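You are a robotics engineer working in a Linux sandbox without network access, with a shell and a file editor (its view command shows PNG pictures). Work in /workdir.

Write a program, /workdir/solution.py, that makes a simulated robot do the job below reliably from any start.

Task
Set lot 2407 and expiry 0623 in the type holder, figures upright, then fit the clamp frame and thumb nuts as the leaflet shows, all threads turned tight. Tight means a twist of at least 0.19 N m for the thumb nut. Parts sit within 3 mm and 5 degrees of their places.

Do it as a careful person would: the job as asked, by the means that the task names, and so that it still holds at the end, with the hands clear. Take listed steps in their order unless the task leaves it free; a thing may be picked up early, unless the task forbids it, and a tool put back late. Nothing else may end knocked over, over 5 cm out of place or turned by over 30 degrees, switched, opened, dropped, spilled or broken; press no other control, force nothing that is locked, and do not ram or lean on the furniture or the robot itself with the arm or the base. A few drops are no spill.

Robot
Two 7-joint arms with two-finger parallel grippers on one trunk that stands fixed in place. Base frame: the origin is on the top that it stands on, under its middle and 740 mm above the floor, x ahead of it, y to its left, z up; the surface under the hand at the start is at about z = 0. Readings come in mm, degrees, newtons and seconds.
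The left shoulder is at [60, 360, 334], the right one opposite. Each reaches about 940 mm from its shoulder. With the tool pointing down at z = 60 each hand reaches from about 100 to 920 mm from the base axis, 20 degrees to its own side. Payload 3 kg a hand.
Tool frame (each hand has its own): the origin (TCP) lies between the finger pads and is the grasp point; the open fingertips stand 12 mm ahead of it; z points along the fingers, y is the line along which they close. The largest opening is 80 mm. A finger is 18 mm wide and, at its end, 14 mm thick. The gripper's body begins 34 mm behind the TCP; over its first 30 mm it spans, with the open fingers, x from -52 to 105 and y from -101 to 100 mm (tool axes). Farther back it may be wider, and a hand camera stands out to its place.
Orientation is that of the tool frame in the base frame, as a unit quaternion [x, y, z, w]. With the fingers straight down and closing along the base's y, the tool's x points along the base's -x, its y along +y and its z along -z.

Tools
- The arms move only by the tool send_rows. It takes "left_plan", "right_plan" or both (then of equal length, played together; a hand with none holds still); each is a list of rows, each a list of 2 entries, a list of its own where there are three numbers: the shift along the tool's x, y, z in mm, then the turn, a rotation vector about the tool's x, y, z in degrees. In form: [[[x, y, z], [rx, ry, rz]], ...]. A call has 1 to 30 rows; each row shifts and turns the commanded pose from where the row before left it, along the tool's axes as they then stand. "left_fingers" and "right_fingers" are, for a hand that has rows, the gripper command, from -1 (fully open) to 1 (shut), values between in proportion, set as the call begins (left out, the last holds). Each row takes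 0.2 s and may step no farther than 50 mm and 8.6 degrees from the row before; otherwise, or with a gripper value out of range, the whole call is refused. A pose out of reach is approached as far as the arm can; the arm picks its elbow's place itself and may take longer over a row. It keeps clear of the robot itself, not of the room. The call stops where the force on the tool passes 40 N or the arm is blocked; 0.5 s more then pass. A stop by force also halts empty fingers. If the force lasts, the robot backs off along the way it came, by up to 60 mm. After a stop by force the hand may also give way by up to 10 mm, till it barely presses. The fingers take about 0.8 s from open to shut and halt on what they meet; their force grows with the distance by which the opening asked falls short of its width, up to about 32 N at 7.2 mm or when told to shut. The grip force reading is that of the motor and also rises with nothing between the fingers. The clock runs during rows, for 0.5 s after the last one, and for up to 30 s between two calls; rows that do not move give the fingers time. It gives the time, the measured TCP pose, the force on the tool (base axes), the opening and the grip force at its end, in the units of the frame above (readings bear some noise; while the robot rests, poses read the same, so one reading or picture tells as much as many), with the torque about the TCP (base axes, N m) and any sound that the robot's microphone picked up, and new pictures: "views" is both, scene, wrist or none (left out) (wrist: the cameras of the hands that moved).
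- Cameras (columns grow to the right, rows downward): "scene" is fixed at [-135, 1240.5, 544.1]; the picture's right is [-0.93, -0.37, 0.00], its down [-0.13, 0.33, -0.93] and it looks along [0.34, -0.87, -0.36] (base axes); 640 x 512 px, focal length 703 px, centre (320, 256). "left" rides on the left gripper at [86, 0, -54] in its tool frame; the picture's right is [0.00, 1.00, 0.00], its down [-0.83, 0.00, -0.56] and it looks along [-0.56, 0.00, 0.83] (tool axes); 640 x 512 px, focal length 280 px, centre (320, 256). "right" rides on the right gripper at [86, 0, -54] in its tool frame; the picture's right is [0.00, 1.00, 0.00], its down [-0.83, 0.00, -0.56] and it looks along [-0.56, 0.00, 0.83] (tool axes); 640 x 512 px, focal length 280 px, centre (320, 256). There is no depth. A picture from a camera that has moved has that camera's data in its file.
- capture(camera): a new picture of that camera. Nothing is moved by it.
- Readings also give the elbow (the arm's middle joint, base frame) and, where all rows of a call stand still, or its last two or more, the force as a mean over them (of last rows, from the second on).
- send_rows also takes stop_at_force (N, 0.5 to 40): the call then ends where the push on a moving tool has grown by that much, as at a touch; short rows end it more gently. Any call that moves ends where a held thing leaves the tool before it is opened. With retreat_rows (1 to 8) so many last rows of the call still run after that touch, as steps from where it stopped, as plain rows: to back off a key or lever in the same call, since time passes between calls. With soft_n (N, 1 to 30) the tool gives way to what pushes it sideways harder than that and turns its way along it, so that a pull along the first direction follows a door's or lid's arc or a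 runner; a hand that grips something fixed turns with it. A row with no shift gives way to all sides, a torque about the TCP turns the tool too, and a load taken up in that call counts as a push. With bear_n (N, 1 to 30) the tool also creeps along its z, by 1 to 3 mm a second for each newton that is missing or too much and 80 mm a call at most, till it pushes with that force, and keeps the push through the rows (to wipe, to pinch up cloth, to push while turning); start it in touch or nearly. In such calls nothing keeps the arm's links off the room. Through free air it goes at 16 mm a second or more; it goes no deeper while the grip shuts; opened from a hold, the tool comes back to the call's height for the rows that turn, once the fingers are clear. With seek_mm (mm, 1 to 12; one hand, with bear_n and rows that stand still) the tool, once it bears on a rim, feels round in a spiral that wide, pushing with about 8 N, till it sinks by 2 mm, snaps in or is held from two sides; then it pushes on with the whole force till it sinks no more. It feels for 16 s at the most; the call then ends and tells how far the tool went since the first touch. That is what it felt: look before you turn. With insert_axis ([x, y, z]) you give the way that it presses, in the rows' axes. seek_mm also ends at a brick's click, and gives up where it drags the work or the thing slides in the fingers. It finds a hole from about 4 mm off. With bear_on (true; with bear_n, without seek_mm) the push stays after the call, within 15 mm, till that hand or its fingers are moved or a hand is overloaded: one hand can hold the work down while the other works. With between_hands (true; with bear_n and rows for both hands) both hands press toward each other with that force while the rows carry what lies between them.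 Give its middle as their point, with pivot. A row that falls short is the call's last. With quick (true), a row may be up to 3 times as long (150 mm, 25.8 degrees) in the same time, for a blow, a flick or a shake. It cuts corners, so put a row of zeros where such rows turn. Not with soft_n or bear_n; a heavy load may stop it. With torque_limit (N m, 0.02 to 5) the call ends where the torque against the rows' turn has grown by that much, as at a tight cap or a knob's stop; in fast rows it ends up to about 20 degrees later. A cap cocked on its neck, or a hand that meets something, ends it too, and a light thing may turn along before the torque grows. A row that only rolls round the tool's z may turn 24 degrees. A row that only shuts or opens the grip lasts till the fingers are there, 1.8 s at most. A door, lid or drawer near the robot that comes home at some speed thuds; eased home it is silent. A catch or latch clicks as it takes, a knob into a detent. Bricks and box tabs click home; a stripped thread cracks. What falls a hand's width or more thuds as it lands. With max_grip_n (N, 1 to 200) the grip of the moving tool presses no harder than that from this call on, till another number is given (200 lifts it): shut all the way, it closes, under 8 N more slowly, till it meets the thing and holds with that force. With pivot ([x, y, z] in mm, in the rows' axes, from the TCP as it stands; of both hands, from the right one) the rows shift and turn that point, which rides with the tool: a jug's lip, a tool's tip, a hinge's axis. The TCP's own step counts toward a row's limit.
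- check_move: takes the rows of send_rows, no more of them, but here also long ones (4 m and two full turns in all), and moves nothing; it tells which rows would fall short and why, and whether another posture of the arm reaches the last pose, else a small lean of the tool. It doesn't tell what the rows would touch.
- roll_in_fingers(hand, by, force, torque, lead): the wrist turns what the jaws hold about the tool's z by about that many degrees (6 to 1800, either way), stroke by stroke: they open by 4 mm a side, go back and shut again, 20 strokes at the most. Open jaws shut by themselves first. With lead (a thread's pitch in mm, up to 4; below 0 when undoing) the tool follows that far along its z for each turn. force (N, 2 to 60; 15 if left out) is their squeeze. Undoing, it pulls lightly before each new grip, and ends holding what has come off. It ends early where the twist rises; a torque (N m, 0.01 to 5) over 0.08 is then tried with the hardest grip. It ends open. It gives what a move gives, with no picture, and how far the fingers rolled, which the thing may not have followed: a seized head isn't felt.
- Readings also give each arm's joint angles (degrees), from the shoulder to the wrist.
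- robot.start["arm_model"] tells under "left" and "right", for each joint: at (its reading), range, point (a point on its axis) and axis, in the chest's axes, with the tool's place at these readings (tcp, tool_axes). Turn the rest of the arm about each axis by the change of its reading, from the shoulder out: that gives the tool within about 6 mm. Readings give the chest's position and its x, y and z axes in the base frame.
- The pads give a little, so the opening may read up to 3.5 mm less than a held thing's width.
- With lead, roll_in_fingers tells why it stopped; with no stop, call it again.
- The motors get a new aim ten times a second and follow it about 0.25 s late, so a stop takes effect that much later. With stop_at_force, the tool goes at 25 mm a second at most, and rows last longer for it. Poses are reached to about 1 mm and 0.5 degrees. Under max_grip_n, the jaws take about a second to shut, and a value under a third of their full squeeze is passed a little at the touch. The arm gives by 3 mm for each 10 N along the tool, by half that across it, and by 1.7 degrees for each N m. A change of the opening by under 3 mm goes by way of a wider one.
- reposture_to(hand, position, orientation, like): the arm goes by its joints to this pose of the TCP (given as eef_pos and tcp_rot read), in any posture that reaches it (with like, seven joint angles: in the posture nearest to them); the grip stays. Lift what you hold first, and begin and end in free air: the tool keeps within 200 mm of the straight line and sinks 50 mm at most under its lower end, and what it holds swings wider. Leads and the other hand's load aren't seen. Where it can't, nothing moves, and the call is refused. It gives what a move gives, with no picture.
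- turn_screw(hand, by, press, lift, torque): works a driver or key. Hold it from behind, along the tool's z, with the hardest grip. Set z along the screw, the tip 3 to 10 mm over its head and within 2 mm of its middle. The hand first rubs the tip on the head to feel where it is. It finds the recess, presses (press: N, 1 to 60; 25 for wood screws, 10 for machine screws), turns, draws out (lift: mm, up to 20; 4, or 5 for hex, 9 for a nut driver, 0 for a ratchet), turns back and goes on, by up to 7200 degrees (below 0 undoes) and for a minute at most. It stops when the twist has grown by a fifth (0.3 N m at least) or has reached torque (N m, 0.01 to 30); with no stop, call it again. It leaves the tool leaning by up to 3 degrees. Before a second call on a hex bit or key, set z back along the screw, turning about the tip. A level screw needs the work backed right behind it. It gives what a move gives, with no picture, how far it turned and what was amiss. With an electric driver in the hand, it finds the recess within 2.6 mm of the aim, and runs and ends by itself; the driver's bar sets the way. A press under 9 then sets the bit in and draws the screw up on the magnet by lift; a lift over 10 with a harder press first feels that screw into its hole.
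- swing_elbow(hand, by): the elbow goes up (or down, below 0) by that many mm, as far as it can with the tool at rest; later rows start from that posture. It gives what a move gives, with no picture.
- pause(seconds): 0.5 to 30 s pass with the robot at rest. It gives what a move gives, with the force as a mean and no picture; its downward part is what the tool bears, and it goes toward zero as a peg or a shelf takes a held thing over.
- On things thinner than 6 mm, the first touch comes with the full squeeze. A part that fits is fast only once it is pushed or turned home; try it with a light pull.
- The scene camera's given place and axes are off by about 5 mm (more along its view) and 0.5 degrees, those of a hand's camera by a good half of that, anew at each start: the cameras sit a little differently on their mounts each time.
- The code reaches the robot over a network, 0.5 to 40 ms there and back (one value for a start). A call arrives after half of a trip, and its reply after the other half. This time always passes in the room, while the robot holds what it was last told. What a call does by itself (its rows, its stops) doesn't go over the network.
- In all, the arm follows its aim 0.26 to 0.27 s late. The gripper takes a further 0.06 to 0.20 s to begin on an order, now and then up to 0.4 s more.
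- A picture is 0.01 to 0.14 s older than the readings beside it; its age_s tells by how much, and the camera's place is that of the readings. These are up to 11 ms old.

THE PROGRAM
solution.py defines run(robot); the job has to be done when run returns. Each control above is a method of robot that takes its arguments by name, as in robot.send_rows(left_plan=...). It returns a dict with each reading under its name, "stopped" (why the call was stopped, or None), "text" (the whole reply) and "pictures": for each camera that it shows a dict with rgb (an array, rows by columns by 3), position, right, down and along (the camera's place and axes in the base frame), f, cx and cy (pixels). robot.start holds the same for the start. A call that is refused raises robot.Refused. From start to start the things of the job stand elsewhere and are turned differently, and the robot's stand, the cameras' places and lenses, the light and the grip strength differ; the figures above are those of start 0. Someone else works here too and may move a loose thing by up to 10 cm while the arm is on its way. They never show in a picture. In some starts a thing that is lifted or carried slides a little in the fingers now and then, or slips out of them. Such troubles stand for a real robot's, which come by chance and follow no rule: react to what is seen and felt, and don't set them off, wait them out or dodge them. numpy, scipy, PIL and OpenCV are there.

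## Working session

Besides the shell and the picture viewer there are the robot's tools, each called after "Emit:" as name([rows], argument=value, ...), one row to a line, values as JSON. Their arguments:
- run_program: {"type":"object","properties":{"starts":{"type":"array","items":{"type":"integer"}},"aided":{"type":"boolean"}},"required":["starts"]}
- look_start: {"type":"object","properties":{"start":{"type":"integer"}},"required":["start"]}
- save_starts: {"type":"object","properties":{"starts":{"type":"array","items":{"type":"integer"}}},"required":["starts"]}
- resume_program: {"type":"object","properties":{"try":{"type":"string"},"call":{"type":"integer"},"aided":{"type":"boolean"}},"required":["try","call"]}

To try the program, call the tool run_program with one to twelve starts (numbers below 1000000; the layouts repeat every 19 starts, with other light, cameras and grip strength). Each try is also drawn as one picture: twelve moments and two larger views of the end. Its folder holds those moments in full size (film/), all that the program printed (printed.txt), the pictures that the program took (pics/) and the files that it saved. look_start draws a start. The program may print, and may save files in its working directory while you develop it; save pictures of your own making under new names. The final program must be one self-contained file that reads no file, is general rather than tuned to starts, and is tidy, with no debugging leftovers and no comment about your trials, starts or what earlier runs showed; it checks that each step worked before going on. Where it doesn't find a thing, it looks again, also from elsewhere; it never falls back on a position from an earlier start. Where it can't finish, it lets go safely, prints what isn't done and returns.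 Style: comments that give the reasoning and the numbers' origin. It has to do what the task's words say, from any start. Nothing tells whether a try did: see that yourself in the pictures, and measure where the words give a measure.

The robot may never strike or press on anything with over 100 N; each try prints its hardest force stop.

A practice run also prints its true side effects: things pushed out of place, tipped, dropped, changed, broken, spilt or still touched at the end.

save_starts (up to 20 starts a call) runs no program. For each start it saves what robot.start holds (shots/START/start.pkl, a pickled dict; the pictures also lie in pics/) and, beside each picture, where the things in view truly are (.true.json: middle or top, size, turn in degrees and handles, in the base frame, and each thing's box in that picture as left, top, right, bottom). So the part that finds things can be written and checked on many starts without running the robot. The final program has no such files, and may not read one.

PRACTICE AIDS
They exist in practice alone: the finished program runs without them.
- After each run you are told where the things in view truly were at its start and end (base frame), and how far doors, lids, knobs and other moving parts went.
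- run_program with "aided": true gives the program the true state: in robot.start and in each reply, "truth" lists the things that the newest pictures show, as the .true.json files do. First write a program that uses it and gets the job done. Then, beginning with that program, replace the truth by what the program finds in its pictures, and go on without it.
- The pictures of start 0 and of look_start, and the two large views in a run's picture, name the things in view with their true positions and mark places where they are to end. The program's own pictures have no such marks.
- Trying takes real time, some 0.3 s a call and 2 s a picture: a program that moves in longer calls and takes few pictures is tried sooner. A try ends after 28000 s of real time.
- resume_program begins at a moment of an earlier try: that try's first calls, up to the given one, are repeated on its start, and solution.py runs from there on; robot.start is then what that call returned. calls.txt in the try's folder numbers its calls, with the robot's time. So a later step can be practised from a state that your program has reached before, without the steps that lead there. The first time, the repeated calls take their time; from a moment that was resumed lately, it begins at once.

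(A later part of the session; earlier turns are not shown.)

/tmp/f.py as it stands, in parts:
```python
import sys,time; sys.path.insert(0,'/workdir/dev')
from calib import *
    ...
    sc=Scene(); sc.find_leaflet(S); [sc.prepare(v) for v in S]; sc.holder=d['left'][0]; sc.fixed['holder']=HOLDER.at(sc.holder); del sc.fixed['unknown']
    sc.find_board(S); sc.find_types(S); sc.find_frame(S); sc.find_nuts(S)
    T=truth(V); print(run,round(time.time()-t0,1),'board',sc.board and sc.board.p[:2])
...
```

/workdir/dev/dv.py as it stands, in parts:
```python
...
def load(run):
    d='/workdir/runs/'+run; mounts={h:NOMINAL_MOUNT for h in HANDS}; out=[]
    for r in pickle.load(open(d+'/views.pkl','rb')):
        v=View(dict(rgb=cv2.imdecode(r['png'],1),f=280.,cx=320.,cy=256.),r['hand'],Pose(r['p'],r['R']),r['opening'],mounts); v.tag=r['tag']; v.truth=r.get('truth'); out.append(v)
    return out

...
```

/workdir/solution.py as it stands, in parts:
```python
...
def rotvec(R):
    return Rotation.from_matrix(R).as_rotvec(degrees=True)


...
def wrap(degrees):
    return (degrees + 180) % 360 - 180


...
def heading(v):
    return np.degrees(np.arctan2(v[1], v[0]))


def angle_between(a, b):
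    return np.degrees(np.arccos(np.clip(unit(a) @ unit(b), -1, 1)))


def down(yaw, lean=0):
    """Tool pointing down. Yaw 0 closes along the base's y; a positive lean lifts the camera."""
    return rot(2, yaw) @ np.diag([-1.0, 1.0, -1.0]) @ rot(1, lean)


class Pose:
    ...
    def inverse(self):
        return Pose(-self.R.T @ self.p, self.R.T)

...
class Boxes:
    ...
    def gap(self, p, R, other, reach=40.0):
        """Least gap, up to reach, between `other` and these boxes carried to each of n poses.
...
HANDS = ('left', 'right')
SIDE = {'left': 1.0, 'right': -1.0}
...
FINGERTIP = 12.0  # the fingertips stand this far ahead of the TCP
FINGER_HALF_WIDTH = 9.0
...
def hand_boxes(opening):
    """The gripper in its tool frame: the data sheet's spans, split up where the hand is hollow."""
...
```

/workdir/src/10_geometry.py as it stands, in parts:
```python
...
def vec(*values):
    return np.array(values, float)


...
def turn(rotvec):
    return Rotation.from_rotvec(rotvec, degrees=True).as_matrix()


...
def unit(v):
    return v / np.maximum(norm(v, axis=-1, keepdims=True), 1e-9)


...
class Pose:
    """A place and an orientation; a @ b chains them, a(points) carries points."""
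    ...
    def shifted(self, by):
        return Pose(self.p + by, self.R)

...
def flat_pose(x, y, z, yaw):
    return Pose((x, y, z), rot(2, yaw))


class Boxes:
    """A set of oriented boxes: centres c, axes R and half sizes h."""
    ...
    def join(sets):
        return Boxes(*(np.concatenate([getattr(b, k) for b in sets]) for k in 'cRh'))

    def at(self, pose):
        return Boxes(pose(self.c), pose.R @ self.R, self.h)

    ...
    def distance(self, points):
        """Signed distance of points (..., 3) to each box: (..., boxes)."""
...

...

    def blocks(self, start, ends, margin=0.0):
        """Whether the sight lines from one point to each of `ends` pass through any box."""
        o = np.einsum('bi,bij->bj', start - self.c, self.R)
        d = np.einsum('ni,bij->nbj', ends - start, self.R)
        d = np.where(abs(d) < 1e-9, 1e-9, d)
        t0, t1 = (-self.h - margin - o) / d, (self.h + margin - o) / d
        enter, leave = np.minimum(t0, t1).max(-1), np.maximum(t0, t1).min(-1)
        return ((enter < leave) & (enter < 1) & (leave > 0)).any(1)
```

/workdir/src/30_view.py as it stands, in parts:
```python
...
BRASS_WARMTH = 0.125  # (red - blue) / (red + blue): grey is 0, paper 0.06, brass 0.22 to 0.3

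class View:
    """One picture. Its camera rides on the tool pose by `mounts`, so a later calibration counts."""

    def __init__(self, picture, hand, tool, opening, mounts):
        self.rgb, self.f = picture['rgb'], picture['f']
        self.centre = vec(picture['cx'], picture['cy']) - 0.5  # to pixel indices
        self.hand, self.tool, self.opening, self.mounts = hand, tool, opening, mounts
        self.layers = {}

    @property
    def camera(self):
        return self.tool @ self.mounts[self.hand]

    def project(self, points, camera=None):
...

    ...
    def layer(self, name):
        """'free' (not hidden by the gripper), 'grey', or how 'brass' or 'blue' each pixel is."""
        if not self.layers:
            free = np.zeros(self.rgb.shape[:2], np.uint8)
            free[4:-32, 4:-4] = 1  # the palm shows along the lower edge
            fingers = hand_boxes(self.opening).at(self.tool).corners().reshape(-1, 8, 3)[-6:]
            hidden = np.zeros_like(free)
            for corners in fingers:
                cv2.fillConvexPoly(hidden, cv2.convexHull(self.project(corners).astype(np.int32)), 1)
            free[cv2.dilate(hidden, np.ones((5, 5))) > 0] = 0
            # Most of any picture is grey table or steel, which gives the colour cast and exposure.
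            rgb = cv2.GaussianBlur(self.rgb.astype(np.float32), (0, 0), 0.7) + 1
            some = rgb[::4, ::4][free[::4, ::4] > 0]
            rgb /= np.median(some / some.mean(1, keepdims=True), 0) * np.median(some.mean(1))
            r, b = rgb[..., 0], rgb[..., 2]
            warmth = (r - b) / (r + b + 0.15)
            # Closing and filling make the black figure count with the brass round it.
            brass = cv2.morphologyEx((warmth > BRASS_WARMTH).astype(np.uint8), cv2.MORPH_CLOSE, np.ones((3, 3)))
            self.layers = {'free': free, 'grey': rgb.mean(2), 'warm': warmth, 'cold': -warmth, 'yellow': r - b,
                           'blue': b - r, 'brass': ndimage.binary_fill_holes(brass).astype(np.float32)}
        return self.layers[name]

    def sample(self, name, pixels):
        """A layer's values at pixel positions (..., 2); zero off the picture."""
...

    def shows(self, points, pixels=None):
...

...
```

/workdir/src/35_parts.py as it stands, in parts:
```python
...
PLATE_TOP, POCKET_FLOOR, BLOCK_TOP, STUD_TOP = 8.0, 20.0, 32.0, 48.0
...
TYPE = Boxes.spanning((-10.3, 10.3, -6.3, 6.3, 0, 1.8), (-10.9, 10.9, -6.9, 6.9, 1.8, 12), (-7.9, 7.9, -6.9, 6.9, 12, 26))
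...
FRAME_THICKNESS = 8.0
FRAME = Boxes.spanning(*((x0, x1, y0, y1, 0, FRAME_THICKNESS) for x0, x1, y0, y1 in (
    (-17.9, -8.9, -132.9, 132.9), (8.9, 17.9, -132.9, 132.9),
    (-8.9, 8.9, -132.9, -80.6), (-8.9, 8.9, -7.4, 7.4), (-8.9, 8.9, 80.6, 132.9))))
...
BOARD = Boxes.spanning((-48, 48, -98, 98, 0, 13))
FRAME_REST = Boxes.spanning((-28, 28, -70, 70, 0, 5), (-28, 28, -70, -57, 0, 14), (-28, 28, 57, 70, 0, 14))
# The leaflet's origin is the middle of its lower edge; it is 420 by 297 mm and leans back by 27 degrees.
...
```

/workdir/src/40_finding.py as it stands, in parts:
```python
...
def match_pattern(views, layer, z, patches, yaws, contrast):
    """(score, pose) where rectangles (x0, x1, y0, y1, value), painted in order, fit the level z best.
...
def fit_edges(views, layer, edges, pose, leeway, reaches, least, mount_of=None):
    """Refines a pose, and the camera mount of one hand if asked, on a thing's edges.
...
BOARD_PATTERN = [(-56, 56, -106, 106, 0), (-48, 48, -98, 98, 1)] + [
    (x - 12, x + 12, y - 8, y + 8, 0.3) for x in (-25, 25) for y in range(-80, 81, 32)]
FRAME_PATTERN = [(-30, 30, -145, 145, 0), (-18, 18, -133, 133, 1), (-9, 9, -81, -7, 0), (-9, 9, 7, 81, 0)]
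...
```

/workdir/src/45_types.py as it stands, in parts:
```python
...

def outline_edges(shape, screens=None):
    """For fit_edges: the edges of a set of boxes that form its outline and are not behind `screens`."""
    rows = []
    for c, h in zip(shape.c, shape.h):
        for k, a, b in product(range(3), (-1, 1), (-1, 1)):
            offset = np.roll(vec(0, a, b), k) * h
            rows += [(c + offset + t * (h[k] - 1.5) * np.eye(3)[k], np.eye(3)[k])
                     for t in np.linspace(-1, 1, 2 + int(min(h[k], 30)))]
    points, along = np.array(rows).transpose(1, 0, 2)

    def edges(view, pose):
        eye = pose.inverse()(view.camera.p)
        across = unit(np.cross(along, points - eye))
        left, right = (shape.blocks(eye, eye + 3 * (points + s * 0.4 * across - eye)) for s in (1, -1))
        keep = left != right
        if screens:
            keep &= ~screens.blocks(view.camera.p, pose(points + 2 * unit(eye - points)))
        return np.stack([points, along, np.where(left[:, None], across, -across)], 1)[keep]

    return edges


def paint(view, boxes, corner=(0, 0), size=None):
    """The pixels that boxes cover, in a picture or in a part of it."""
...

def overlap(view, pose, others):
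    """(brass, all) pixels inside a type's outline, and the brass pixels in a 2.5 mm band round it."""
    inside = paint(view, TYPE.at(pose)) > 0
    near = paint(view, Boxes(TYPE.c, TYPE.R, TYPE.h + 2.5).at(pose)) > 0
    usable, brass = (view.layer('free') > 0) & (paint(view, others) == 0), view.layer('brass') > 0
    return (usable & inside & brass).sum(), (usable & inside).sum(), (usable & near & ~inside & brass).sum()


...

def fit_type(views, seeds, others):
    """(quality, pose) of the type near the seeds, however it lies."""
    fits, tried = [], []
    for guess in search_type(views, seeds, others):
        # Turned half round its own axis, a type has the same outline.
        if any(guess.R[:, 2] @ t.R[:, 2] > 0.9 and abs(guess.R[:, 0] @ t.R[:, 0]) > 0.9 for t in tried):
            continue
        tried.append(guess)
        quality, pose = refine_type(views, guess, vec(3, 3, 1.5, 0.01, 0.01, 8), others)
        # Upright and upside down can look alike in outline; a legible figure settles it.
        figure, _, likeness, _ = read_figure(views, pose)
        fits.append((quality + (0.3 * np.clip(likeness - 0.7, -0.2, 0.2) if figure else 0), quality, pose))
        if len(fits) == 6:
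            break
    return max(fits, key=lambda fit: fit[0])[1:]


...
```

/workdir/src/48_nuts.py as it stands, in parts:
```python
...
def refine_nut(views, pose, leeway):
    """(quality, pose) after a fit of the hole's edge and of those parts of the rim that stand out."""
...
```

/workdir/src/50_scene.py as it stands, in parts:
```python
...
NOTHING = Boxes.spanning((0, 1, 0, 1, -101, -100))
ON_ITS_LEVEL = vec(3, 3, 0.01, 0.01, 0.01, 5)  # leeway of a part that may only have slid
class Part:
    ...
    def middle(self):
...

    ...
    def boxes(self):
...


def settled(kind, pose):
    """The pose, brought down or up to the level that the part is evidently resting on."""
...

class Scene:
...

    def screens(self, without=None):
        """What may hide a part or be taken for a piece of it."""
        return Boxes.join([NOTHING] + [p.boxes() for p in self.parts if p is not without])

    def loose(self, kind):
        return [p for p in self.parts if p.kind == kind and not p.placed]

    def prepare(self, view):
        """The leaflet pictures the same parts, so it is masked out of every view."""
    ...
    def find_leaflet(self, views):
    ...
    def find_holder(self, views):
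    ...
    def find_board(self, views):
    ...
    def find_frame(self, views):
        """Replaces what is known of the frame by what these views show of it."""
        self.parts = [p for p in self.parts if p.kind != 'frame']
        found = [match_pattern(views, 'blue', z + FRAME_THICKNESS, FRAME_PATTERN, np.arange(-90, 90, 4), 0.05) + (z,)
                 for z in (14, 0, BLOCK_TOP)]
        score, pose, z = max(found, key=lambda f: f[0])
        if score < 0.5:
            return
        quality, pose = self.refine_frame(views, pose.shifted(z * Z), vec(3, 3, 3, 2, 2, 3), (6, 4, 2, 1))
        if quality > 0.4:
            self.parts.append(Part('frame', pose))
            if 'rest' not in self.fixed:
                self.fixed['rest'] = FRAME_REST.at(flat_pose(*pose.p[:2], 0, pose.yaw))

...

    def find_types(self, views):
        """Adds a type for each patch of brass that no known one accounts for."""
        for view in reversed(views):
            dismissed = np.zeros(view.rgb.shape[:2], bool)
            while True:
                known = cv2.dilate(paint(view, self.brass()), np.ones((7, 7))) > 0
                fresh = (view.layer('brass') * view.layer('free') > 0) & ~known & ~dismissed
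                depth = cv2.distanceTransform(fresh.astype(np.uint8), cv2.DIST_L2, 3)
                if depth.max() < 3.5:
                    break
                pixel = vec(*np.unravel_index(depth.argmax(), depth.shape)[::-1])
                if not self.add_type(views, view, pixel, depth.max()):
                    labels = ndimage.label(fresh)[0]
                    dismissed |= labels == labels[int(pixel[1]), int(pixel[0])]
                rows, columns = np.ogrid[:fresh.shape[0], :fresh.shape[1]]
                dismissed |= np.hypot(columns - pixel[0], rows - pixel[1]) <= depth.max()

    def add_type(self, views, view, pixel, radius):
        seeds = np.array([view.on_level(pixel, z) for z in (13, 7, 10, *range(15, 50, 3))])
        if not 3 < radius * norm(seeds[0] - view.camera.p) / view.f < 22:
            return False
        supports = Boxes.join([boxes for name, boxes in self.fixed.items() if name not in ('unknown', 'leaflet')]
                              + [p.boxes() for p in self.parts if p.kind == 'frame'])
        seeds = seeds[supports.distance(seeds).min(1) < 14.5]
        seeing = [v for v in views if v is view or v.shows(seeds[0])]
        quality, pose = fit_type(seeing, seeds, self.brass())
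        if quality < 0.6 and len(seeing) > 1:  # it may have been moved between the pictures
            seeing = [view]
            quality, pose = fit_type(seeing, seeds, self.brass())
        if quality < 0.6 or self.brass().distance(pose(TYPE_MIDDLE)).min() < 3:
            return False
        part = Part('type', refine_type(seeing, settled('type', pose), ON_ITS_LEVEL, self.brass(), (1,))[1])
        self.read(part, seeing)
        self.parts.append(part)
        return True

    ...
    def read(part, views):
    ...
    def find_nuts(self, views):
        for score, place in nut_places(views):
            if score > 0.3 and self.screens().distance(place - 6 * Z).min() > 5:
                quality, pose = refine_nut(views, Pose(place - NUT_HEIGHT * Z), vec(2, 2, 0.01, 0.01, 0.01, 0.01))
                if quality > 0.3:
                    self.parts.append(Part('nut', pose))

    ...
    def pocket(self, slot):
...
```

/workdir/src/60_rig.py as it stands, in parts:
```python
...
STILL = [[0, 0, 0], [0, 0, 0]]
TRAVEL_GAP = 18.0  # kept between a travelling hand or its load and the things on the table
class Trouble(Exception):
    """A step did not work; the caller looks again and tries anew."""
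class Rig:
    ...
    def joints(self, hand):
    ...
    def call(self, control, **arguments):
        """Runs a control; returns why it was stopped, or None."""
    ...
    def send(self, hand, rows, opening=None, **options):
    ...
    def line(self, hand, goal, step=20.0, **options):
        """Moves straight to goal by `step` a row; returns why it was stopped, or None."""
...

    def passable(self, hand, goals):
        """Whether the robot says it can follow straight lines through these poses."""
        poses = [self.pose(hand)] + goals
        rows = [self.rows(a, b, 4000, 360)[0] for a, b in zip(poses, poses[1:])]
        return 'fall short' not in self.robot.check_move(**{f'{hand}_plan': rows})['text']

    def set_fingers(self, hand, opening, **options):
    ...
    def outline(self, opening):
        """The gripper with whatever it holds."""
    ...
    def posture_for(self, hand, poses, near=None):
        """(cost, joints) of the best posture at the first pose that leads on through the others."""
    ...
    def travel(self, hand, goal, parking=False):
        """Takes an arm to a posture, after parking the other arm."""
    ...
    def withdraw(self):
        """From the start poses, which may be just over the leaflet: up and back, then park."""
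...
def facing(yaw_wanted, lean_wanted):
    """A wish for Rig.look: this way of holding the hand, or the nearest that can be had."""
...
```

```bash
cd /workdir && python - <<'E'
def edit(path,*pairs):
    s=open(path).read()
    for a,b in pairs:
        if isinstance(a,tuple): a=s[s.index(a[0]):s.index(a[1]) if a[1] else None]
        assert a in s,a
        s=s.replace(a,b)
    open(path,'w').write(s)
open('/workdir/dev/ed.py','w').write('''def edit(path,*pairs):
    path=path if path.startswith('/') else '/workdir/src/'+path
    s=open(path).read()
    for a,b in pairs:
        if isinstance(a,tuple):
            i=s.index(a[0]); s=s[:i]+b+(s[s.index(a[1],i):] if a[1] else '')
        else:
            assert s.count(a)==1,(s.count(a),a)
            s=s.replace(a,b)
    open(path,'w').write(s)
''')
import sys; sys.path.insert(0,'/workdir/dev')
from ed import edit
edit('10_geometry.py',(("    def blocks(",None),'''    def near(self, point, reach):
        keep = self.distance(point) < reach
        return Boxes(self.c[keep], self.R[keep], self.h[keep])

    def grown(self, by):
        return Boxes(self.c, self.R, self.h + by)

    def depth(self, start, directions):
        """How many times its direction each ray from one point goes before it meets a box."""
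        o = np.einsum('bi,bij->bj', start - self.c, self.R)
        d = np.einsum('ni,bij->nbj', directions, self.R)
        d = np.where(abs(d) < 1e-9, 1e-9, d)
        t0, t1 = (-self.h - o) / d, (self.h - o) / d
        enter, leave = np.minimum(t0, t1).max(-1), np.maximum(t0, t1).min(-1)
        return np.where((enter < leave) & (leave > 0), enter, np.inf).min(1, initial=np.inf)

    def blocks(self, start, ends):
        """Whether the sight lines from one point to each of `ends` pass through any box."""
        return self.depth(start, ends - start) < 1


'''))
edit('30_view.py',("            r, b = rgb[..., 0], rgb[..., 2]\n","            r, g, b = np.moveaxis(rgb, -1, 0)\n"),
("(warmth > BRASS_WARMTH).astype(np.uint8), cv2.MORPH_CLOSE","brass.astype(np.uint8), cv2.MORPH_CLOSE"),
("            # Closing and filling","            brass = (warmth > BRASS_WARMTH) & (r - g < BRASS_REDNESS * (r - b))\n            # Closing and filling"),
(" 'cold': -warmth,",""),
("\n\n\nclass View","\nBRASS_REDNESS = 0.43  # (red - green) / (red - blue): brass is 0.24 to 0.39, wood over 0.47\n\n\nclass View"))
edit('45_types.py',
(("def outline_edges(","    rows = []"),'''def outline_edges(shape, solids, alike):
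    """For fit_edges: the edges that form a shape's outline, where that can be made out.

    It can't be behind `solids`, nor in line with the things that are coloured `alike`.
    """
'''),
(("        if screens:","        return np.stack"),'''        keep &= ~solids.blocks(view.camera.p, pose(points + 1.5 * unit(eye - points)))
        keep &= np.isinf(alike.grown(1).depth(view.camera.p, pose(points) - view.camera.p))
'''),
(("def overlap(","def fit_type("),'''def overlap(view, pose, solids, others):
    """(brass, all) pixels inside a type's visible outline, and the brass pixels in a 2.5 mm band round it."""
    shape, eye = TYPE.at(pose), view.camera.p
    pixels = np.argwhere(paint(view, shape.grown(2.5)) & view.layer('free'))[:, ::-1]
    rays, brass = view.rays(pixels), view.sample('brass', pixels) > 0
    depth, usable = shape.depth(eye, rays), np.isinf(others.grown(1).depth(eye, rays))
    inside = usable & (depth < solids.depth(eye, rays))
    return (inside & brass).sum(), inside.sum(), (usable & np.isinf(depth) & brass).sum()


def refine_type(views, pose, leeway, solids, others, reaches=(2.5, 1.5, 1)):
    """(quality, pose) after a fit of the outline. A true fit scores 0.8 to 0.95."""
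    solids, others = solids.near(pose.p, 90), others.near(pose.p, 150)
    pose, _, on_edges = fit_edges(views, 'yellow', outline_edges(TYPE, solids, others), pose, leeway, reaches, 0.03)
    both, inside, around = np.sum([overlap(view, pose, solids, others) for view in views], 0)
    return 0.8 * both / max(inside + around, 60) + 0.2 * on_edges, pose


'''),
("def fit_type(views, seeds, others):","def fit_type(views, seeds, solids, others):"),
("0.01, 8), others)","0.01, 8), solids, others)"))
edit('50_scene.py',
(("    def screens(","    def loose("),'''    def solids(self, without=None):
        """What is known to be there, unlike the room that is merely left for the unknown."""
        return Boxes.join([boxes for name, boxes in self.fixed.items() if name != 'unknown']
                          + [p.boxes() for p in self.parts if p is not without])

'''),
(("        found = [match_pattern(views, 'blue'","    def find_types("),'''        for z in (14, 0, BLOCK_TOP):
            score, pose = match_pattern(views, 'blue', z + FRAME_THICKNESS, FRAME_PATTERN, np.arange(-90, 90, 4), 0.05)
            if score < 0.5:
                continue
            _, pose = self.refine_frame(views, pose.shifted(z * Z), vec(3, 3, 0.01, 0.01, 0.01, 3), (6, 4, 2))
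            quality, pose = self.refine_frame(views, pose, ON_ITS_LEVEL, (1,))
            if quality > 0.6:
                self.parts.append(Part('frame', pose))
                if z == 14:
                    self.fixed['rest'] = FRAME_REST.at(flat_pose(*pose.p[:2], 0, pose.yaw))
                return

    def refine_frame(self, views, pose, leeway, reaches, without=None):
        edges = outline_edges(FRAME, self.solids(without).near(pose.p, 200), NOTHING)
        pose, _, quality = fit_edges(views, 'blue', edges, pose, leeway, reaches, 0.03)
        return quality, pose

    def refine_type(self, views, pose, leeway, without=None, reaches=(2.5, 1.5, 1)):
        return refine_type(views, pose, leeway, self.solids(without), self.brass(without), reaches)

    def find_spares(self, views):
        """The types in the board's sockets, where the board hides their feet."""
        for x, y in BOARD_SOCKETS if self.board else ():
            pose = self.board @ Pose((x, y, 8))
            head = pose((0, 0, 22))
            seeing = [view for view in views if view.shows(head)]
            if seeing and np.mean([view.sample('brass', view.project(head)) for view in seeing]) > 0.7:
                quality, pose = self.refine_type(seeing, pose, ON_ITS_LEVEL)
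                if quality > 0.6:
                    self.parts.append(Part('type', pose))
                    self.read(self.parts[-1], seeing)

'''),
(("        supports = Boxes","        seeing = [v"),"        seeds = seeds[self.solids().distance(seeds).min(1) < 14.5]\n"),
("fit_type(seeing, seeds, self.brass())\n        if quality < 0.6 and","fit_type(seeing, seeds, self.solids(), self.brass())\n        if quality < 0.7 and"),
("fit_type(seeing, seeds, self.brass())\n        if quality < 0.6 or","fit_type(seeing, seeds, self.solids(), self.brass())\n        if quality < 0.65 or"),
("refine_type(seeing, settled('type', pose), ON_ITS_LEVEL, self.brass(), (1,))[1]","self.refine_type(seeing, settled('type', pose), ON_ITS_LEVEL, reaches=(1,))[1]"),
("self.screens().distance(place - 6 * Z)","self.solids().distance(place - 6 * Z)"))
edit('35_parts.py',("FRAME_REST =","BOARD_SOCKETS = list(product((-25, 25), range(-80, 81, 32)))\nFRAME_REST ="))
edit('40_finding.py',("for x in (-25, 25) for y in range(-80, 81, 32)]","for x, y in BOARD_SOCKETS]"))
E
sed -i 's/sc.find_board(S); sc.find_types(S); sc.find_frame(S);/sc.find_board(S); sc.find_frame(S); sc.find_spares(S); sc.find_types(S);/' /tmp/f.py; python /tmp/f.py
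```

```text
009_start0 16.1 board [366. 426.]
010_start3 17.3 board [316. 176.]
010_start5 18.0 board [366. 276.]
010_start10 20.7 board [366. 226.]
    figure zero type [307.  30.   7.] 90 -> type None [306.41  30.49   6.9 ] 0.0 90.0
    figure six type [187. -35.   7.] 90 -> type None [187.62 -35.69   6.9 ] 0.0 90.0
010_start11 16.2 board [366. 426.]
    figure two type [190. 146.   7.] 90 -> type None [190.97 145.72   6.9 ] 0.0 90.0
010_start13 16.6 board [316. 276.]
    figure zero type [168. 191.  10.] 102 -> type None [168.98 190.45  10.45] -0.0 102.0
    figure six type [217. 269.   7.] 90 -> type None [217.89 268.97   6.9 ] 0.0 90.0
010_start16 18.4 board [366. 226.]
010_start17 16.4 board [366. 226.]
    figure four type [190. 105.   7.] 90 -> type None [190.11 104.19   6.9 ] 0.0 90.0
```

```bash
cd /workdir && cat > src/70_grips.py <<'E'
# ---------------------------------------------------------------------------
# Ways to hold a part.
# ---------------------------------------------------------------------------

# Pairs of opposite faces: a pose midway between them with y across, their half sizes along that
# pose's x and z, their distance, and how far down its z the fingertips may go. The first pair is
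# the one by which the part is fitted. Across a type's head the tips must stay off its shoulders.
FACES = {
    'type': [(flat_pose(0, 0, 19, 90), vec(7, 7), 16.0, -5.5), (flat_pose(0, 0, 15, 0), vec(8, 11), 14.0, -np.inf)],
    'nut': [(flat_pose(0, 0, 12.5, yaw), vec(3, 5.5), 26.0, -8.0) for yaw in range(0, 180, 15)],
    'frame': [(flat_pose(0, 0, 4, 90), vec(9, 4), 36.0, -np.inf)],
}
PAD = np.array([(x, 0, z) for x in np.arange(-8, 9, 2) for z in np.arange(-5, 12, 2)], float)  # 18 mm square
PAD_MIDDLE = PAD.mean(0)
TIP_CORNERS = np.array([(s * FINGER_HALF_WIDTH, 0, FINGERTIP) for s in (-1, 1)])
FLOOR_GAP = 1.5  # between the gripper and what a part rests on


class Grip:
    def __init__(self, tool, centre, width, cost):
        self.tool = tool  # the tool's pose in the part's frame
        self.centre = centre  # the point between the gripped faces, likewise
        self.width, self.cost = width, cost


def grips(kind, poses, fitting):
    """Grips that suit a part resting in each of these poses; for fitting, only those straight from above."""
    found = []
    floors = [SHAPES[kind].at(pose).corners()[:, 2].min() for pose in poses]
    offsets = np.array([(x, 0, z) for x in np.arange(-14, 14.1, 1) for z in np.arange(-14, 14.1, 0.5)])
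    for face, half, width, lowest in FACES[kind][:1] if fitting and kind == 'type' else FACES[kind]:
        if any(abs(pose.R[2] @ face.R[:, 1]) > 0.14 for pose in poses):
            continue  # the fingers have to close level
        corners = hand_boxes(width + 16).corners()
        for yaw, lean in product((0, 180), (0,) if fitting else range(-180, 180, 6)):
            R = down(yaw, lean)
            tools = [pose @ face @ Pose((0, 0, 0), R) for pose in poses]
            if any(tool.R[2, 2] > -0.45 for tool in tools):
                continue
            tcp = offsets - R @ PAD_MIDDLE
            clear = tcp[:, 2] + (TIP_CORNERS @ R[2]).min() >= lowest
            for pose, tool, floor in zip(poses, tools, floors):
                clear &= (pose @ face)(tcp)[:, 2] + (corners @ tool.R[2]).min() >= floor + FLOOR_GAP
            tcp = tcp[clear]
            touching = (abs((tcp[:, None] + PAD @ R.T)[..., ::2]) < half + 0.01).all(-1).sum(1) / half.prod()
            merit = np.minimum(touching, 1) - 0.03 * norm(offsets[clear], axis=1)
            if len(tcp) and touching[merit.argmax()] > 0.3:
                slant = max(angle_between(tool.R[:, 2], -Z) for tool in tools)
                found.append(Grip(face @ Pose(tcp[merit.argmax()], R), face.p, width, 2 * (1 - merit.max()) + slant / 40))
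    return found


E
cat > src/80_job.py <<'E'
# ---------------------------------------------------------------------------
# The job.
# ---------------------------------------------------------------------------

CODE = '2407' + '0623'
STAND_OFF = 55.0  # from here the camera sees a part whole, ahead of the fingertips
CARRY_HEIGHT = STUD_TOP + TRAVEL_GAP + 6  # of a carried part's underside


def backed(pose, by):
    return pose @ Pose((0, 0, -by))


class Job:
    def __init__(self, robot):
        self.scene = Scene()
        self.rig = Rig(robot, self.scene.room)
        self.held = None  # (part, grip, the part's pose in the tool frame)

    @property
    def hand(self):
        return self.rig.active

    # Finding things

    def look(self, target, distance, wish, hands=HANDS):
        view = self.rig.look(target, distance, wish, hands)
        return [view] if view else []

    def photograph(self):
        return self.scene.prepare(self.rig.photograph(self.hand))

    def overview(self, places):
        """Pictures from 285 mm, where a pixel is a millimetre; places are (x, y, lean) of the left half."""
        views = []
        for hand in sorted(HANDS, key=lambda hand: hand != self.hand):
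            for x, y, lean in places:
                views += self.look(vec(x, SIDE[hand] * y, 0), 285, facing(0, lean), (hand,))
        return views

    def survey(self):
        scene = self.scene
        views = self.overview(OVERVIEW)
        scene.find_leaflet(views)
        for view in views:
            scene.prepare(view)
        if not scene.find_holder(views):
            raise Trouble('the type holder is not to be seen')
        self.calibrate(views)
        scene.fixed['holder'] = HOLDER.at(scene.holder)
        scene.find_board(views)
        scene.find_frame(views)
        scene.find_spares(views)
        scene.find_types(views)
        scene.find_nuts(views)
        del scene.fixed['unknown']

    def calibrate(self, earlier):
        """Fits each camera's mount, and the holder's pose, to the pockets seen from three sides.

        The mounts are some 3 mm off the data sheet, and a type has 0.45 mm of play in its pocket.
        """
        scene, views, poses = self.scene, {}, []
        for hand in sorted(HANDS, key=lambda hand: hand != self.hand):
            views[hand] = [view for view in earlier if view.hand == hand]
            for y, yaw, lean in ((50, 0, 20), (0, -90 * SIDE[hand], 0), (-50, 180, 10)):
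                views[hand] += map(scene.prepare, self.look(scene.holder((0, y, BLOCK_TOP)), 150, facing(yaw, lean), (hand,)))
            pose, self.rig.mounts[hand], quality = fit_edges(
                views[hand], 'grey', lambda view, pose: POCKET_EDGES, scene.holder, vec(10, 10, 0.01, 0.01, 0.01, 3),
                (7, 5, 3, 1.5, 1, 1), 0.02, hand)
            if quality < 0.6:
                raise Trouble(f'the {hand} camera could not be calibrated')
            poses.append(pose)
        scene.holder = flat_pose(*(poses[0].p + poses[1].p)[:2] / 2, 0, heading(poses[0].R[:, 0] + poses[1].R[:, 0]))

    def confirm(self, part, views):
        """Corrects a part's pose from close pictures. False if it is not there as thought."""
        scene = self.scene
        if part.kind == 'type':
            quality, pose = scene.refine_type(views, part.pose, ON_ITS_LEVEL, part, (3, 2, 1, 0.7))
        elif part.kind == 'nut':
            quality, pose = refine_nut(views, part.pose, vec(2, 2, 0.01, 0.01, 0.01, 0.01))
        else:
            quality, pose = scene.refine_frame(views, part.pose, ON_ITS_LEVEL, (3, 2, 1, 0.7), part)
        log('confirm', part.kind, part.figure, round(quality, 2), pose.p - part.pose.p, round(wrap(pose.yaw - part.pose.yaw), 1))
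        if quality < GOOD_FIT[part.kind]:
            return False
        part.pose = pose
        return True

    # Planning

    def room_for(self, tool, grip, room, openings):
        """(opening, cost) of the widest of these openings with which the hand can come in to a pose."""
        way = [backed(tool, d) for d in (0, 10, 25, 40, STAND_OFF)]
        for cost, extra in enumerate(openings):
            gaps = hand_boxes(grip.width + extra).gap(np.array([w.p for w in way]), np.array([w.R for w in way]), room)
            if gaps.min() > FLOOR_GAP - 0.6:
                return grip.width + extra, 0.7 * cost
        return None

    def pick_options(self, part, candidates):
        """(cost, hand, grip, opening, joints at the stand-off) for the grips that can be taken, best first."""
        room, options = self.scene.room(part), []
        for grip in sorted(candidates, key=lambda grip: grip.cost):
            if len(options) >= 12 and grip.cost > min(o[0] for o in options):
                break
            tool = part.pose @ grip.tool
            fits = self.room_for(tool, grip, room, (16, 10, 6))
            for hand in HANDS if fits else ():
                effort = self.rig.effort(hand, [backed(tool, STAND_OFF), tool])
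                if effort:
                    options.append((grip.cost + fits[1] + effort[0], hand, grip, fits[0], effort[1]))
        return sorted(options, key=lambda option: option[0])

    def plan_fitting(self, part, goals):
        """The best way to pick a part up and fit it in one of the goal poses with the same grip."""
        best, costs = None, {}
        if part.upright:
            for cost, hand, grip, opening, q in self.pick_options(part, grips(part.kind, [part.pose, goals[0]], True)):
                for goal in goals:
                    tool = goal @ grip.tool
                    key = hand, round(tool.yaw / 5)
                    if key not in costs:
                        costs[key] = self.rig.posture_for(hand, [backed(tool, 45), tool])
                    if costs[key] and (best is None or cost + costs[key][0] < best[0]):
                        best = (cost + costs[key][0], hand, grip, opening, q, goal)
        return best

    # Handling

    def pick(self, part, hand, grip, opening, q):
        rig = self.rig
        rig.travel(hand, q)
        rig.set_fingers(hand, opening)
        view = self.photograph()
        if not self.confirm(part, [view]):
            raise Trouble(f'the {part.kind} is not where it was')
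        tool = part.pose @ grip.tool
        if rig.approach(hand, tool, 14):
            raise Trouble('the hand met something on its way down')
        rig.send(hand, [STILL] * 6, 0)
        log('gripped', rig.opening(hand), rig.reading[f'{hand}_grasp_force'], tool.inverse()(rig.pose(hand).p))
        if abs(rig.opening(hand) - grip.width + 1) > 3.5:
            raise Trouble('the fingers did not close on the part')
        # The pads square the part up and centre it between them; along them it stays where it was.
        inside = grip.tool.inverse()
        error = (rig.pose(hand).inverse() @ part.pose)(grip.centre) - inside(grip.centre)
        self.hold(part, grip, inside.shifted(error * (1, 0, 1)))
        self.scene.parts.remove(part)
        rise = CARRY_HEIGHT - part.boxes().corners()[:, 2].min()
        rig.line(hand, rig.pose(hand).shifted(rise * Z), 12)

    def hold(self, part, grip, inside):
        self.held = part, grip, inside
        self.rig.load = SHAPES[part.kind].at(inside)

    def carry(self, goal, aside):
        """Takes the held part to over a goal pose, and looks how it sits in the fingers now."""
        rig, (part, grip, inside) = self.rig, self.held
        tool = goal @ inside.inverse()
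        over = tool.shifted(aside + (CARRY_HEIGHT - SHAPES[part.kind].at(goal).corners()[:, 2].min()) * Z)
        found = rig.posture_for(self.hand, [over, tool], rig.joints(self.hand))
        if not found:
            raise Trouble('the place is out of reach')
        rig.travel(self.hand, found[1])
        view = self.photograph()
        pose = view.tool @ inside
        log('held', rig.opening(self.hand))
        leeway = abs(view.tool.R) @ vec(2, 0.3, 2), abs(view.tool.R) @ vec(0.5, 4, 0.5)
        leeway = np.concatenate(leeway)
        if part.kind == 'type':
            quality, pose = self.scene.refine_type([view], pose, leeway, None, (3, 2, 1, 0.7))
        elif part.kind == 'nut':
            quality, pose = refine_nut([view], pose, leeway)
        else:
            quality, pose = self.scene.refine_frame([view], pose, leeway, (3, 2, 1, 0.7))
        seen = view.tool.inverse() @ pose
        log('in hand', round(quality, 2), seen(grip.centre) - inside(grip.centre), rotvec(seen.R @ inside.R.T))
        self.hold(part, grip, seen)

    def release(self, pose):
        rig, (part, grip, _) = self.rig, self.held
        rig.set_fingers(self.hand, grip.width + 10)
        self.held = rig.load = None
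        part.pose = pose
        self.scene.parts.append(part)
        rig.line(self.hand, backed(rig.pose(self.hand), STAND_OFF), 12)


OVERVIEW = ((480, 380, 15), (480, 110, 15), (225, 70, 34), (260, 330, 34))
GOOD_FIT = {'type': 0.7, 'nut': 0.35, 'frame': 0.5}
E
python - <<'E'
import sys; sys.path.insert(0,'/workdir/dev')
from ed import edit
edit('60_rig.py',("    def passable(",'''    def approach(self, hand, goal, last):
        """Comes in along the tool's axis, feeling its way over the last millimetres."""
        aim = goal @ Pose((0, 0, -last))
        stopped = self.line(hand, aim, 10)
        log('  lag', aim.inverse()(self.pose(hand).p), rotvec(aim.R.T @ self.pose(hand).R))
        stopped = stopped or self.line(hand, goal, 1.5, stop_at_force=6)
        log('  lag', goal.inverse()(self.pose(hand).p), rotvec(goal.R.T @ self.pose(hand).R))
        return stopped

    def passable('''))
E
cat > dev/debug.py <<'E'


# ---- dev only ----
import pickle, time, sys, traceback
np.set_printoptions(suppress=True, precision=2, linewidth=200)
_LOG = open('log.txt', 'w', buffering=1); _N = [0]; _VIEWS = []
def log(*a): print(*a, file=_LOG)
def instrument(job, verbose=False):
    rig = job.rig; call = rig.call; photo = rig.photograph
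    def logged(control, **a):
        try: r = call(control, **a)
        except Trouble as e: log('REFUSED', control, rig.joints(a.get('hand', rig.active)).round(), np.round(a.get('like', 0)), str(e)[:150]); raise
        _N[0] += 1
        if r or any(k in a for k in ('bear_n', 'by')):
            h = rig.active; extra = {k: v for k, v in a.items() if 'plan' not in k}
            text = ' '.join(l for l in rig.reading['text'].split('\n') if not l.startswith(('left', 'right', 'chest', 't:', 'truth')))
            log(f"#{_N[0]} t{rig.reading['t']}", control, extra, 'p', rig.pose(h).p, 'F', np.array(rig.reading[f'{h}_ft_force']), 'T', np.array(rig.reading[f'{h}_wrist_torque']), 'gap', rig.opening(h), '|', text[:420])
        return r
    def photograph(hand):
        v = photo(hand)
        _VIEWS.append(dict(tag=str(_N[0]), png=cv2.imencode('.png', v.rgb)[1], hand=hand, p=v.tool.p, R=v.tool.R, opening=v.opening, truth=rig.reading.get('truth')))
        log(f'#{_N[0]} photo {len(_VIEWS) - 1} {hand} t{rig.reading["t"]}')
        return v
    rig.call, rig.photograph = logged, photograph
def dump(job, name):
    sc = job.scene; P = lambda p: p and (p.p, p.R)
    pickle.dump(dict(n=_N[0], mounts={h: P(m) for h, m in job.rig.mounts.items()}, active=job.rig.active, holder=P(sc.holder), board=P(sc.board),
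                     fixed={k: (b.c, b.R, b.h) for k, b in sc.fixed.items()}, parts=[(p.kind, P(p.pose), p.figure, p.placed) for p in sc.parts]), open(f'state_{name}.pkl', 'wb'))
    log(f'#{_N[0]} STATE {name}')
def restore(job, path):
    d = pickle.load(open(path, 'rb')); sc = job.scene; P = lambda p: p and Pose(*p)
    job.rig.mounts.update({h: P(m) for h, m in d['mounts'].items()}); job.rig.active = d['active']; sc.holder, sc.board = P(d['holder']), P(d['board'])
    sc.fixed = {k: Boxes(*b) for k, b in d['fixed'].items()}; _N[0] = d['n']
    for kind, pose, figure, placed in d['parts']: sc.parts.append(Part(kind, P(pose), figure)); sc.parts[-1].placed = placed
def finish(job):
    pickle.dump(_VIEWS, open('views.pkl', 'wb')); log('cpu', time.process_time())
E
cat > dev/exp1.py <<'E'
def run(robot):
    job=Job(robot); instrument(job); rig=job.rig; sc=job.scene
    try:
        rig.withdraw(); job.survey(); dump(job,'survey')
        log(sc.holder.p,sc.holder.yaw,[(p.kind,p.figure,p.middle.round().tolist()) for p in sc.parts])
        for slot,figure in enumerate(CODE):
            part=[p for p in sc.loose('type') if p.figure==figure][0]; goal=sc.pocket(slot)
            t0=time.time(); plan=job.plan_fitting(part,[goal]+([goal@HALF_TURN] if figure=='0' else [])); log('== slot',slot,plan and plan[:2],round(time.time()-t0,1))
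            cost,hand,grip,opening,q,goal=plan
            job.pick(part,hand,grip,opening,q)
            job.carry(goal,sc.holder.R@vec(30,0,0))
            tool=goal@job.held[2].inverse()
            def err(): P=goal.inverse()@rig.pose(hand)@job.held[2]; return P.p,rotvec(P.R)
            for d in (34,22,15):
                rig.line(hand,tool.shifted(d*Z),8); log('   at',d,*err())
            rig.send(hand,[STILL]*6,bear_n=8); log('   borne',*err())
            if err()[0][2]>3: rig.send(hand,[STILL]*6,bear_n=10,seek_mm=3); log('   sought',*err())
            job.release(goal); part.placed=True
            job.confirm(part,[job.photograph()]); dump(job,f'slot{slot}')
    except Exception: log(traceback.format_exc())
    finish(job)
E
cat > build.sh <<'E'
#!/bin/bash
cd /workdir; if [ -n "$1" ]; then cat src/*.py dev/debug.py dev/$1.py > solution.py; else cat src/*.py > solution.py; fi; python -c "compile(open('solution.py').read(),'s','exec')"
E
chmod +x build.sh; ./build.sh exp1
```

```text
(no output)
```

Emit:
run_program(starts=[1], aided=true)

```text
start 1: the program ran to its end; ended at 171 s after 89 calls; force stops 0; side effects: none; picture: runs/011_start1/film.png
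truly, at the start (base frame, mm): figure two type middle [305.0, -134.0, 14.0], turned -25.0 degrees; figure four type middle [269.0, 295.0, 14.0], turned 26.0 degrees; figure zero type middle [467.0, 305.0, 14.0], turned -146.0 degrees; figure seven type middle [456.0, -66.0, 14.0], turned 83.0 degrees; figure zero type middle [467.0, 186.0, 14.0], turned -168.0 degrees; figure six type middle [322.0, -30.0, 14.0], turned 10.0 degrees; figure two type middle [401.0, -36.0, 14.0], turned 144.0 degrees; figure three type middle [369.0, -168.0, 14.0], turned 25.0 degrees; blue clamp frame middle [423.0, -334.0, 18.0], turned -85.0 degrees; thumb nut middle [235.0, -270.0, 9.0], turned -27.0 degrees; thumb nut middle [193.0, -185.0, 9.0], turned -150.0 degrees; code leaflet middle [606.0, -64.0, 133.0], turned -94.0 degrees; figure one type middle [390.0, 241.0, 22.0], turned -90.0 degrees; type board middle [365.0, 225.0, 7.0], turned -90.0 degrees; figure eight type middle [340.0, 145.0, 22.0], turned -90.0 degrees; figure five type middle [340.0, 241.0, 22.0], turned -90.0 degrees
truly, at the end (base frame, mm): figure two type middle [260.0, 22.0, 34.0], turned -90.0 degrees; figure four type middle [260.0, 3.0, 34.0], turned -90.0 degrees; figure zero type middle [467.0, 305.0, 14.0], turned -146.0 degrees; figure seven type middle [456.0, -66.0, 14.0], turned 83.0 degrees; figure zero type middle [260.0, -16.0, 34.0], turned -90.0 degrees; figure six type middle [322.0, -30.0, 14.0], turned 10.0 degrees; figure two type middle [401.0, -36.0, 14.0], turned 144.0 degrees; blue clamp frame middle [423.0, -334.0, 18.0], turned -85.0 degrees; thumb nut middle [235.0, -270.0, 9.0], turned -27.0 degrees; thumb nut middle [193.0, -185.0, 9.0], turned -150.0 degrees; figure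 eight type middle [340.0, 145.0, 22.0], turned -90.0 degrees; type board middle [365.0, 225.0, 7.0], turned -90.0 degrees; figure five type middle [340.0, 241.0, 22.0], turned -90.0 degrees; figure one type middle [390.0, 241.0, 22.0], turned -90.0 degrees; code leaflet middle [606.0, -64.0, 133.0], turned -94.0 degrees
```

```bash
cd /workdir/runs/011_start1 && cut -c1-520 log.txt
```

```text
#6 photo 0 left t8.2
#9 photo 1 left t11.8
#11 photo 2 left t14.0
#13 photo 3 left t16.5
#16 photo 4 right t21.3
#19 photo 5 right t26.3
#21 photo 6 right t28.5
#23 photo 7 right t31.1
#25 photo 8 right t42.2
#27 photo 9 right t45.6
#29 photo 10 right t48.8
#32 photo 11 left t55.6
#34 photo 12 left t58.6
#36 photo 13 left t61.9
#36 STATE survey
[259.92 -49.83   0.  ] 0.08677682234242048 [('frame', None, [424.0, -334.0, 18.0]), ('type', '8', [340.0, 146.0, 21.0]), ('type', '5', [341.0, 241.0, 21.0]), ('type', '1', [391.0, 241.0, 21.0]), ('type', '2', [305.0, -134.0, 13.0]), ('type', '6', [323.0, -30.0, 13.0]), ('type', '2', [401.0, -35.0, 13.0]), ('type', '3', [369.0, -167.0, 13.0]), ('type', '7', [456.0, -66.0, 13.0]), ('type', '0', [468.0, 186.0, 13.0]), ('type', '0', [468.0, 305.0, 13.0]), ('type', '4', [270.0, 296.0, 13.0]), ('nut', None, [235.0, -270.
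== slot 0 (np.float64(0.8251359486097273), 'left') 0.3
#39 photo 14 left t82.1
confirm type 2 0.91 [ 0.02 -0.29 -0.  ] -0.7
  lag [-0.27 -0.28  1.1 ] [ 0.22 -0.05 -0.  ]
  lag [ 0.26 -0.08 -1.6 ] [ 0.22 -0.05 -0.  ]
gripped 14.8 37.5 [ 0.26 -0.08 -1.6 ]
#45 photo 15 left t93.7
held 14.8
in hand 0.79 [ 0.73  0.03 -0.4 ] [ 0.01 -1.56  0.02]
   at 34 [-0.42  1.11 33.35] [-0.02  0.09 -0.11]
   at 22 [ 0.13 -0.26 22.25] [0.06 0.16 0.38]
   at 15 [ 0.31 -0.99 14.35] [-0.02 -0.4  -0.11]
#49 t98.8 send_rows {'bear_n': 8} p [260.   20.8  47.3] F [-0.9  1.8  3.4] T [0.04 0.01 0.  ] gap 14.8 | 
   borne [ 0.41 -0.19  0.65] [-0.02 -0.39 -0.27]
#52 photo 16 left t103.2
confirm type 2 0.93 [ 0.15 -0.23  0.  ] -0.2
#52 STATE slot0
== slot 1 (np.float64(1.7219092636263582), 'right') 0.3
#59 photo 17 right t116.0
confirm type 4 0.91 [-0.49 -0.48 -0.  ] 1.2
  lag [ 1.05 -0.61 -0.9 ] [-0.09 -0.14  0.22]
  lag [-1.35  0.88  0.5 ] [0.45 0.1  0.08]
gripped 15.5 38.3 [-1.4   0.97  0.5 ]
#65 photo 18 right t128.2
held 15.5
in hand 0.81 [-0.95  0.01  0.91] [ 0.04 -1.33 -0.02]
   at 34 [ 0.32 -0.34 33.77] [-0.13  0.28 -0.23]
   at 22 [ 0.27  0.9  22.67] [-0.05 -0.28 -0.23]
   at 15 [-0.03 -0.5  14.27] [-0.05 -0.28  0.26]
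#69 t133.2 send_rows {'bear_n': 8} p [260.5   4.2  52.5] F [ 0.4  2.1 -1. ] T [ 0.1   0.   -0.04] gap 15.5 | 
   borne [0.77 0.97 6.58] [ 0.12 -0.28  0.1 ]
#70 t141.6 send_rows {'bear_n': 10, 'seek_mm': 3} p [259.4   3.8  45. ] F [-0.2  0.2  2.2] T [-0.01  0.    0.03] gap 15.5 | the right tool went since the first touch: [-0.7, -0.1, 0.1] stopped in row 6 (right hand): it sank and bears again, or is held from two sides; the commanded pose is now the measured one
   sought [-0.25  0.79 -0.92] [ 0.6  -0.45 -0.14]
#73 photo 19 right t145.5
confirm type 4 0.91 [-0.14 -0.   -0.  ] 0.3
#73 STATE slot1
== slot 2 (np.float64(0.8890300725609459), 'right') 0.3
#76 photo 20 right t150.6
confirm type 0 0.96 [-0.83  0.21  0.  ] 0.6
  lag [-0.44 -0.96  0.  ] [-0.    0.    0.16]
  lag [ 0.52  0.69 -0.4 ] [-0.    0.    0.16]
gripped 15.3 37.7 [ 0.52  0.69 -0.4 ]
#82 photo 21 right t162.3
held 15.3
in hand 0.77 [-0.88  0.04  0.66] [ 0.06 -0.66 -0.02]
   at 34 [-0.69  0.12 34.42] [ 0.17 -0.06 -0.06]
   at 22 [ 0.11  0.12 21.22] [ 0.17 -0.06 -0.06]
   at 15 [-0.66  0.43 15.6 ] [-0.23 -0.14  0.1 ]
#86 t167.3 send_rows {'bear_n': 8} p [259.7 -16.9  48.4] F [ 0.   3.1 -0.2] T [0.06 0.01 0.01] gap 15.3 | 
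   borne [-0.15  0.71  1.81] [-0.07 -0.14 -0.06]
#89 photo 22 right t171.2
confirm type 0 0.89 [ 0.01 -0.   -0.  ] -0.3
#89 STATE slot2
== slot 3 None 0.0
Traceback (most recent call last):
  File "solution.py", line 1464, in run
    cost,hand,grip,opening,q,goal=plan
    ^^^^^^^^^^^^^^^^^^^^^^^^^^^^^
TypeError: cannot unpack non-iterable NoneType object

cpu 25.377542696
```

```bash
cd /workdir && cat > dev/exp2.py <<'E'
def run(robot):
    job=Job(robot); instrument(job); rig=job.rig; sc=job.scene
    restore(job,'/workdir/runs/011_start1/state_survey.pkl')
    hand='left'
    for yaw,p in ((-90,(260,20,130)),(30,(330,150,130))):
        P=Pose(p,down(yaw)); rig.travel(hand,rig.posture_for(hand,[P])[1]); C=[P]
        def show(tag): Q=C[0].inverse()@rig.pose(hand); log(tag,Q.p,rotvec(Q.R),rig.reading['t'])
        show('reposture')
        def go(d,n=1,r=(0,0,0),**o):
            rig.send(hand,[[[x/n for x in d],[x/n for x in r]]]*n,**o); C[0]=C[0]@Pose(d,turn(r)); show(f'{d} {n} {r} {o}')
        go((0,0,0),2); go((0,0,0),5)
        for i in range(5): go((.3,0,0))
        for i in range(4): go((0,-.5,0))
        go((0,0,20),2); go((0,0,0),3); go((0,0,10),5); go((0,0,0),3); go((0,0,10),10,stop_at_force=5); go((0,0,0),3)
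        go((20,10,-40),3); go((0,0,0),3); go((0,0,12),2); go((0,0,6),2); go((0,0,3),2); go((0,0,0),1,(0,0,.5)); go((0,0,0),1,(0,0,.5))
    log(rig.reading['text'])
E
./build.sh exp2
```

```text
(no output)
```

Emit:
resume_program(try="011_start1", call=36, aided=true)

```text
start 1: the program ran to its end; ended at 115 s after 50 calls; force stops 0; side effects: none; picture: runs/012_start1/film.png
truly, at the start (base frame, mm): figure two type middle [305.0, -134.0, 14.0], turned -25.0 degrees; figure four type middle [269.0, 295.0, 14.0], turned 26.0 degrees; figure zero type middle [467.0, 305.0, 14.0], turned -146.0 degrees; figure seven type middle [456.0, -66.0, 14.0], turned 83.0 degrees; figure zero type middle [467.0, 186.0, 14.0], turned -168.0 degrees; figure six type middle [322.0, -30.0, 14.0], turned 10.0 degrees; figure two type middle [401.0, -36.0, 14.0], turned 144.0 degrees; figure three type middle [369.0, -168.0, 14.0], turned 25.0 degrees; blue clamp frame middle [423.0, -334.0, 18.0], turned -85.0 degrees; thumb nut middle [235.0, -270.0, 9.0], turned -27.0 degrees; thumb nut middle [193.0, -185.0, 9.0], turned -150.0 degrees; code leaflet middle [606.0, -64.0, 133.0], turned -94.0 degrees; figure one type middle [390.0, 241.0, 22.0], turned -90.0 degrees; type board middle [365.0, 225.0, 7.0], turned -90.0 degrees; figure eight type middle [340.0, 145.0, 22.0], turned -90.0 degrees; figure five type middle [340.0, 241.0, 22.0], turned -90.0 degrees
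truly, at the end (base frame, mm): figure two type middle [305.0, -134.0, 14.0], turned -25.0 degrees; figure zero type middle [467.0, 305.0, 14.0], turned -146.0 degrees; figure seven type middle [456.0, -66.0, 14.0], turned 83.0 degrees; figure zero type middle [467.0, 186.0, 14.0], turned -168.0 degrees; figure six type middle [322.0, -30.0, 14.0], turned 10.0 degrees; figure two type middle [401.0, -36.0, 14.0], turned 144.0 degrees; figure three type middle [369.0, -168.0, 14.0], turned 25.0 degrees; blue clamp frame middle [423.0, -334.0, 18.0], turned -85.0 degrees; thumb nut middle [235.0, -270.0, 9.0], turned -27.0 degrees; thumb nut middle [193.0, -185.0, 9.0], turned -150.0 degrees; type board middle [365.0, 225.0, 7.0], turned -90.0 degrees; code leaflet middle [606.0, -64.0, 133.0], turned -94.0 degrees
```

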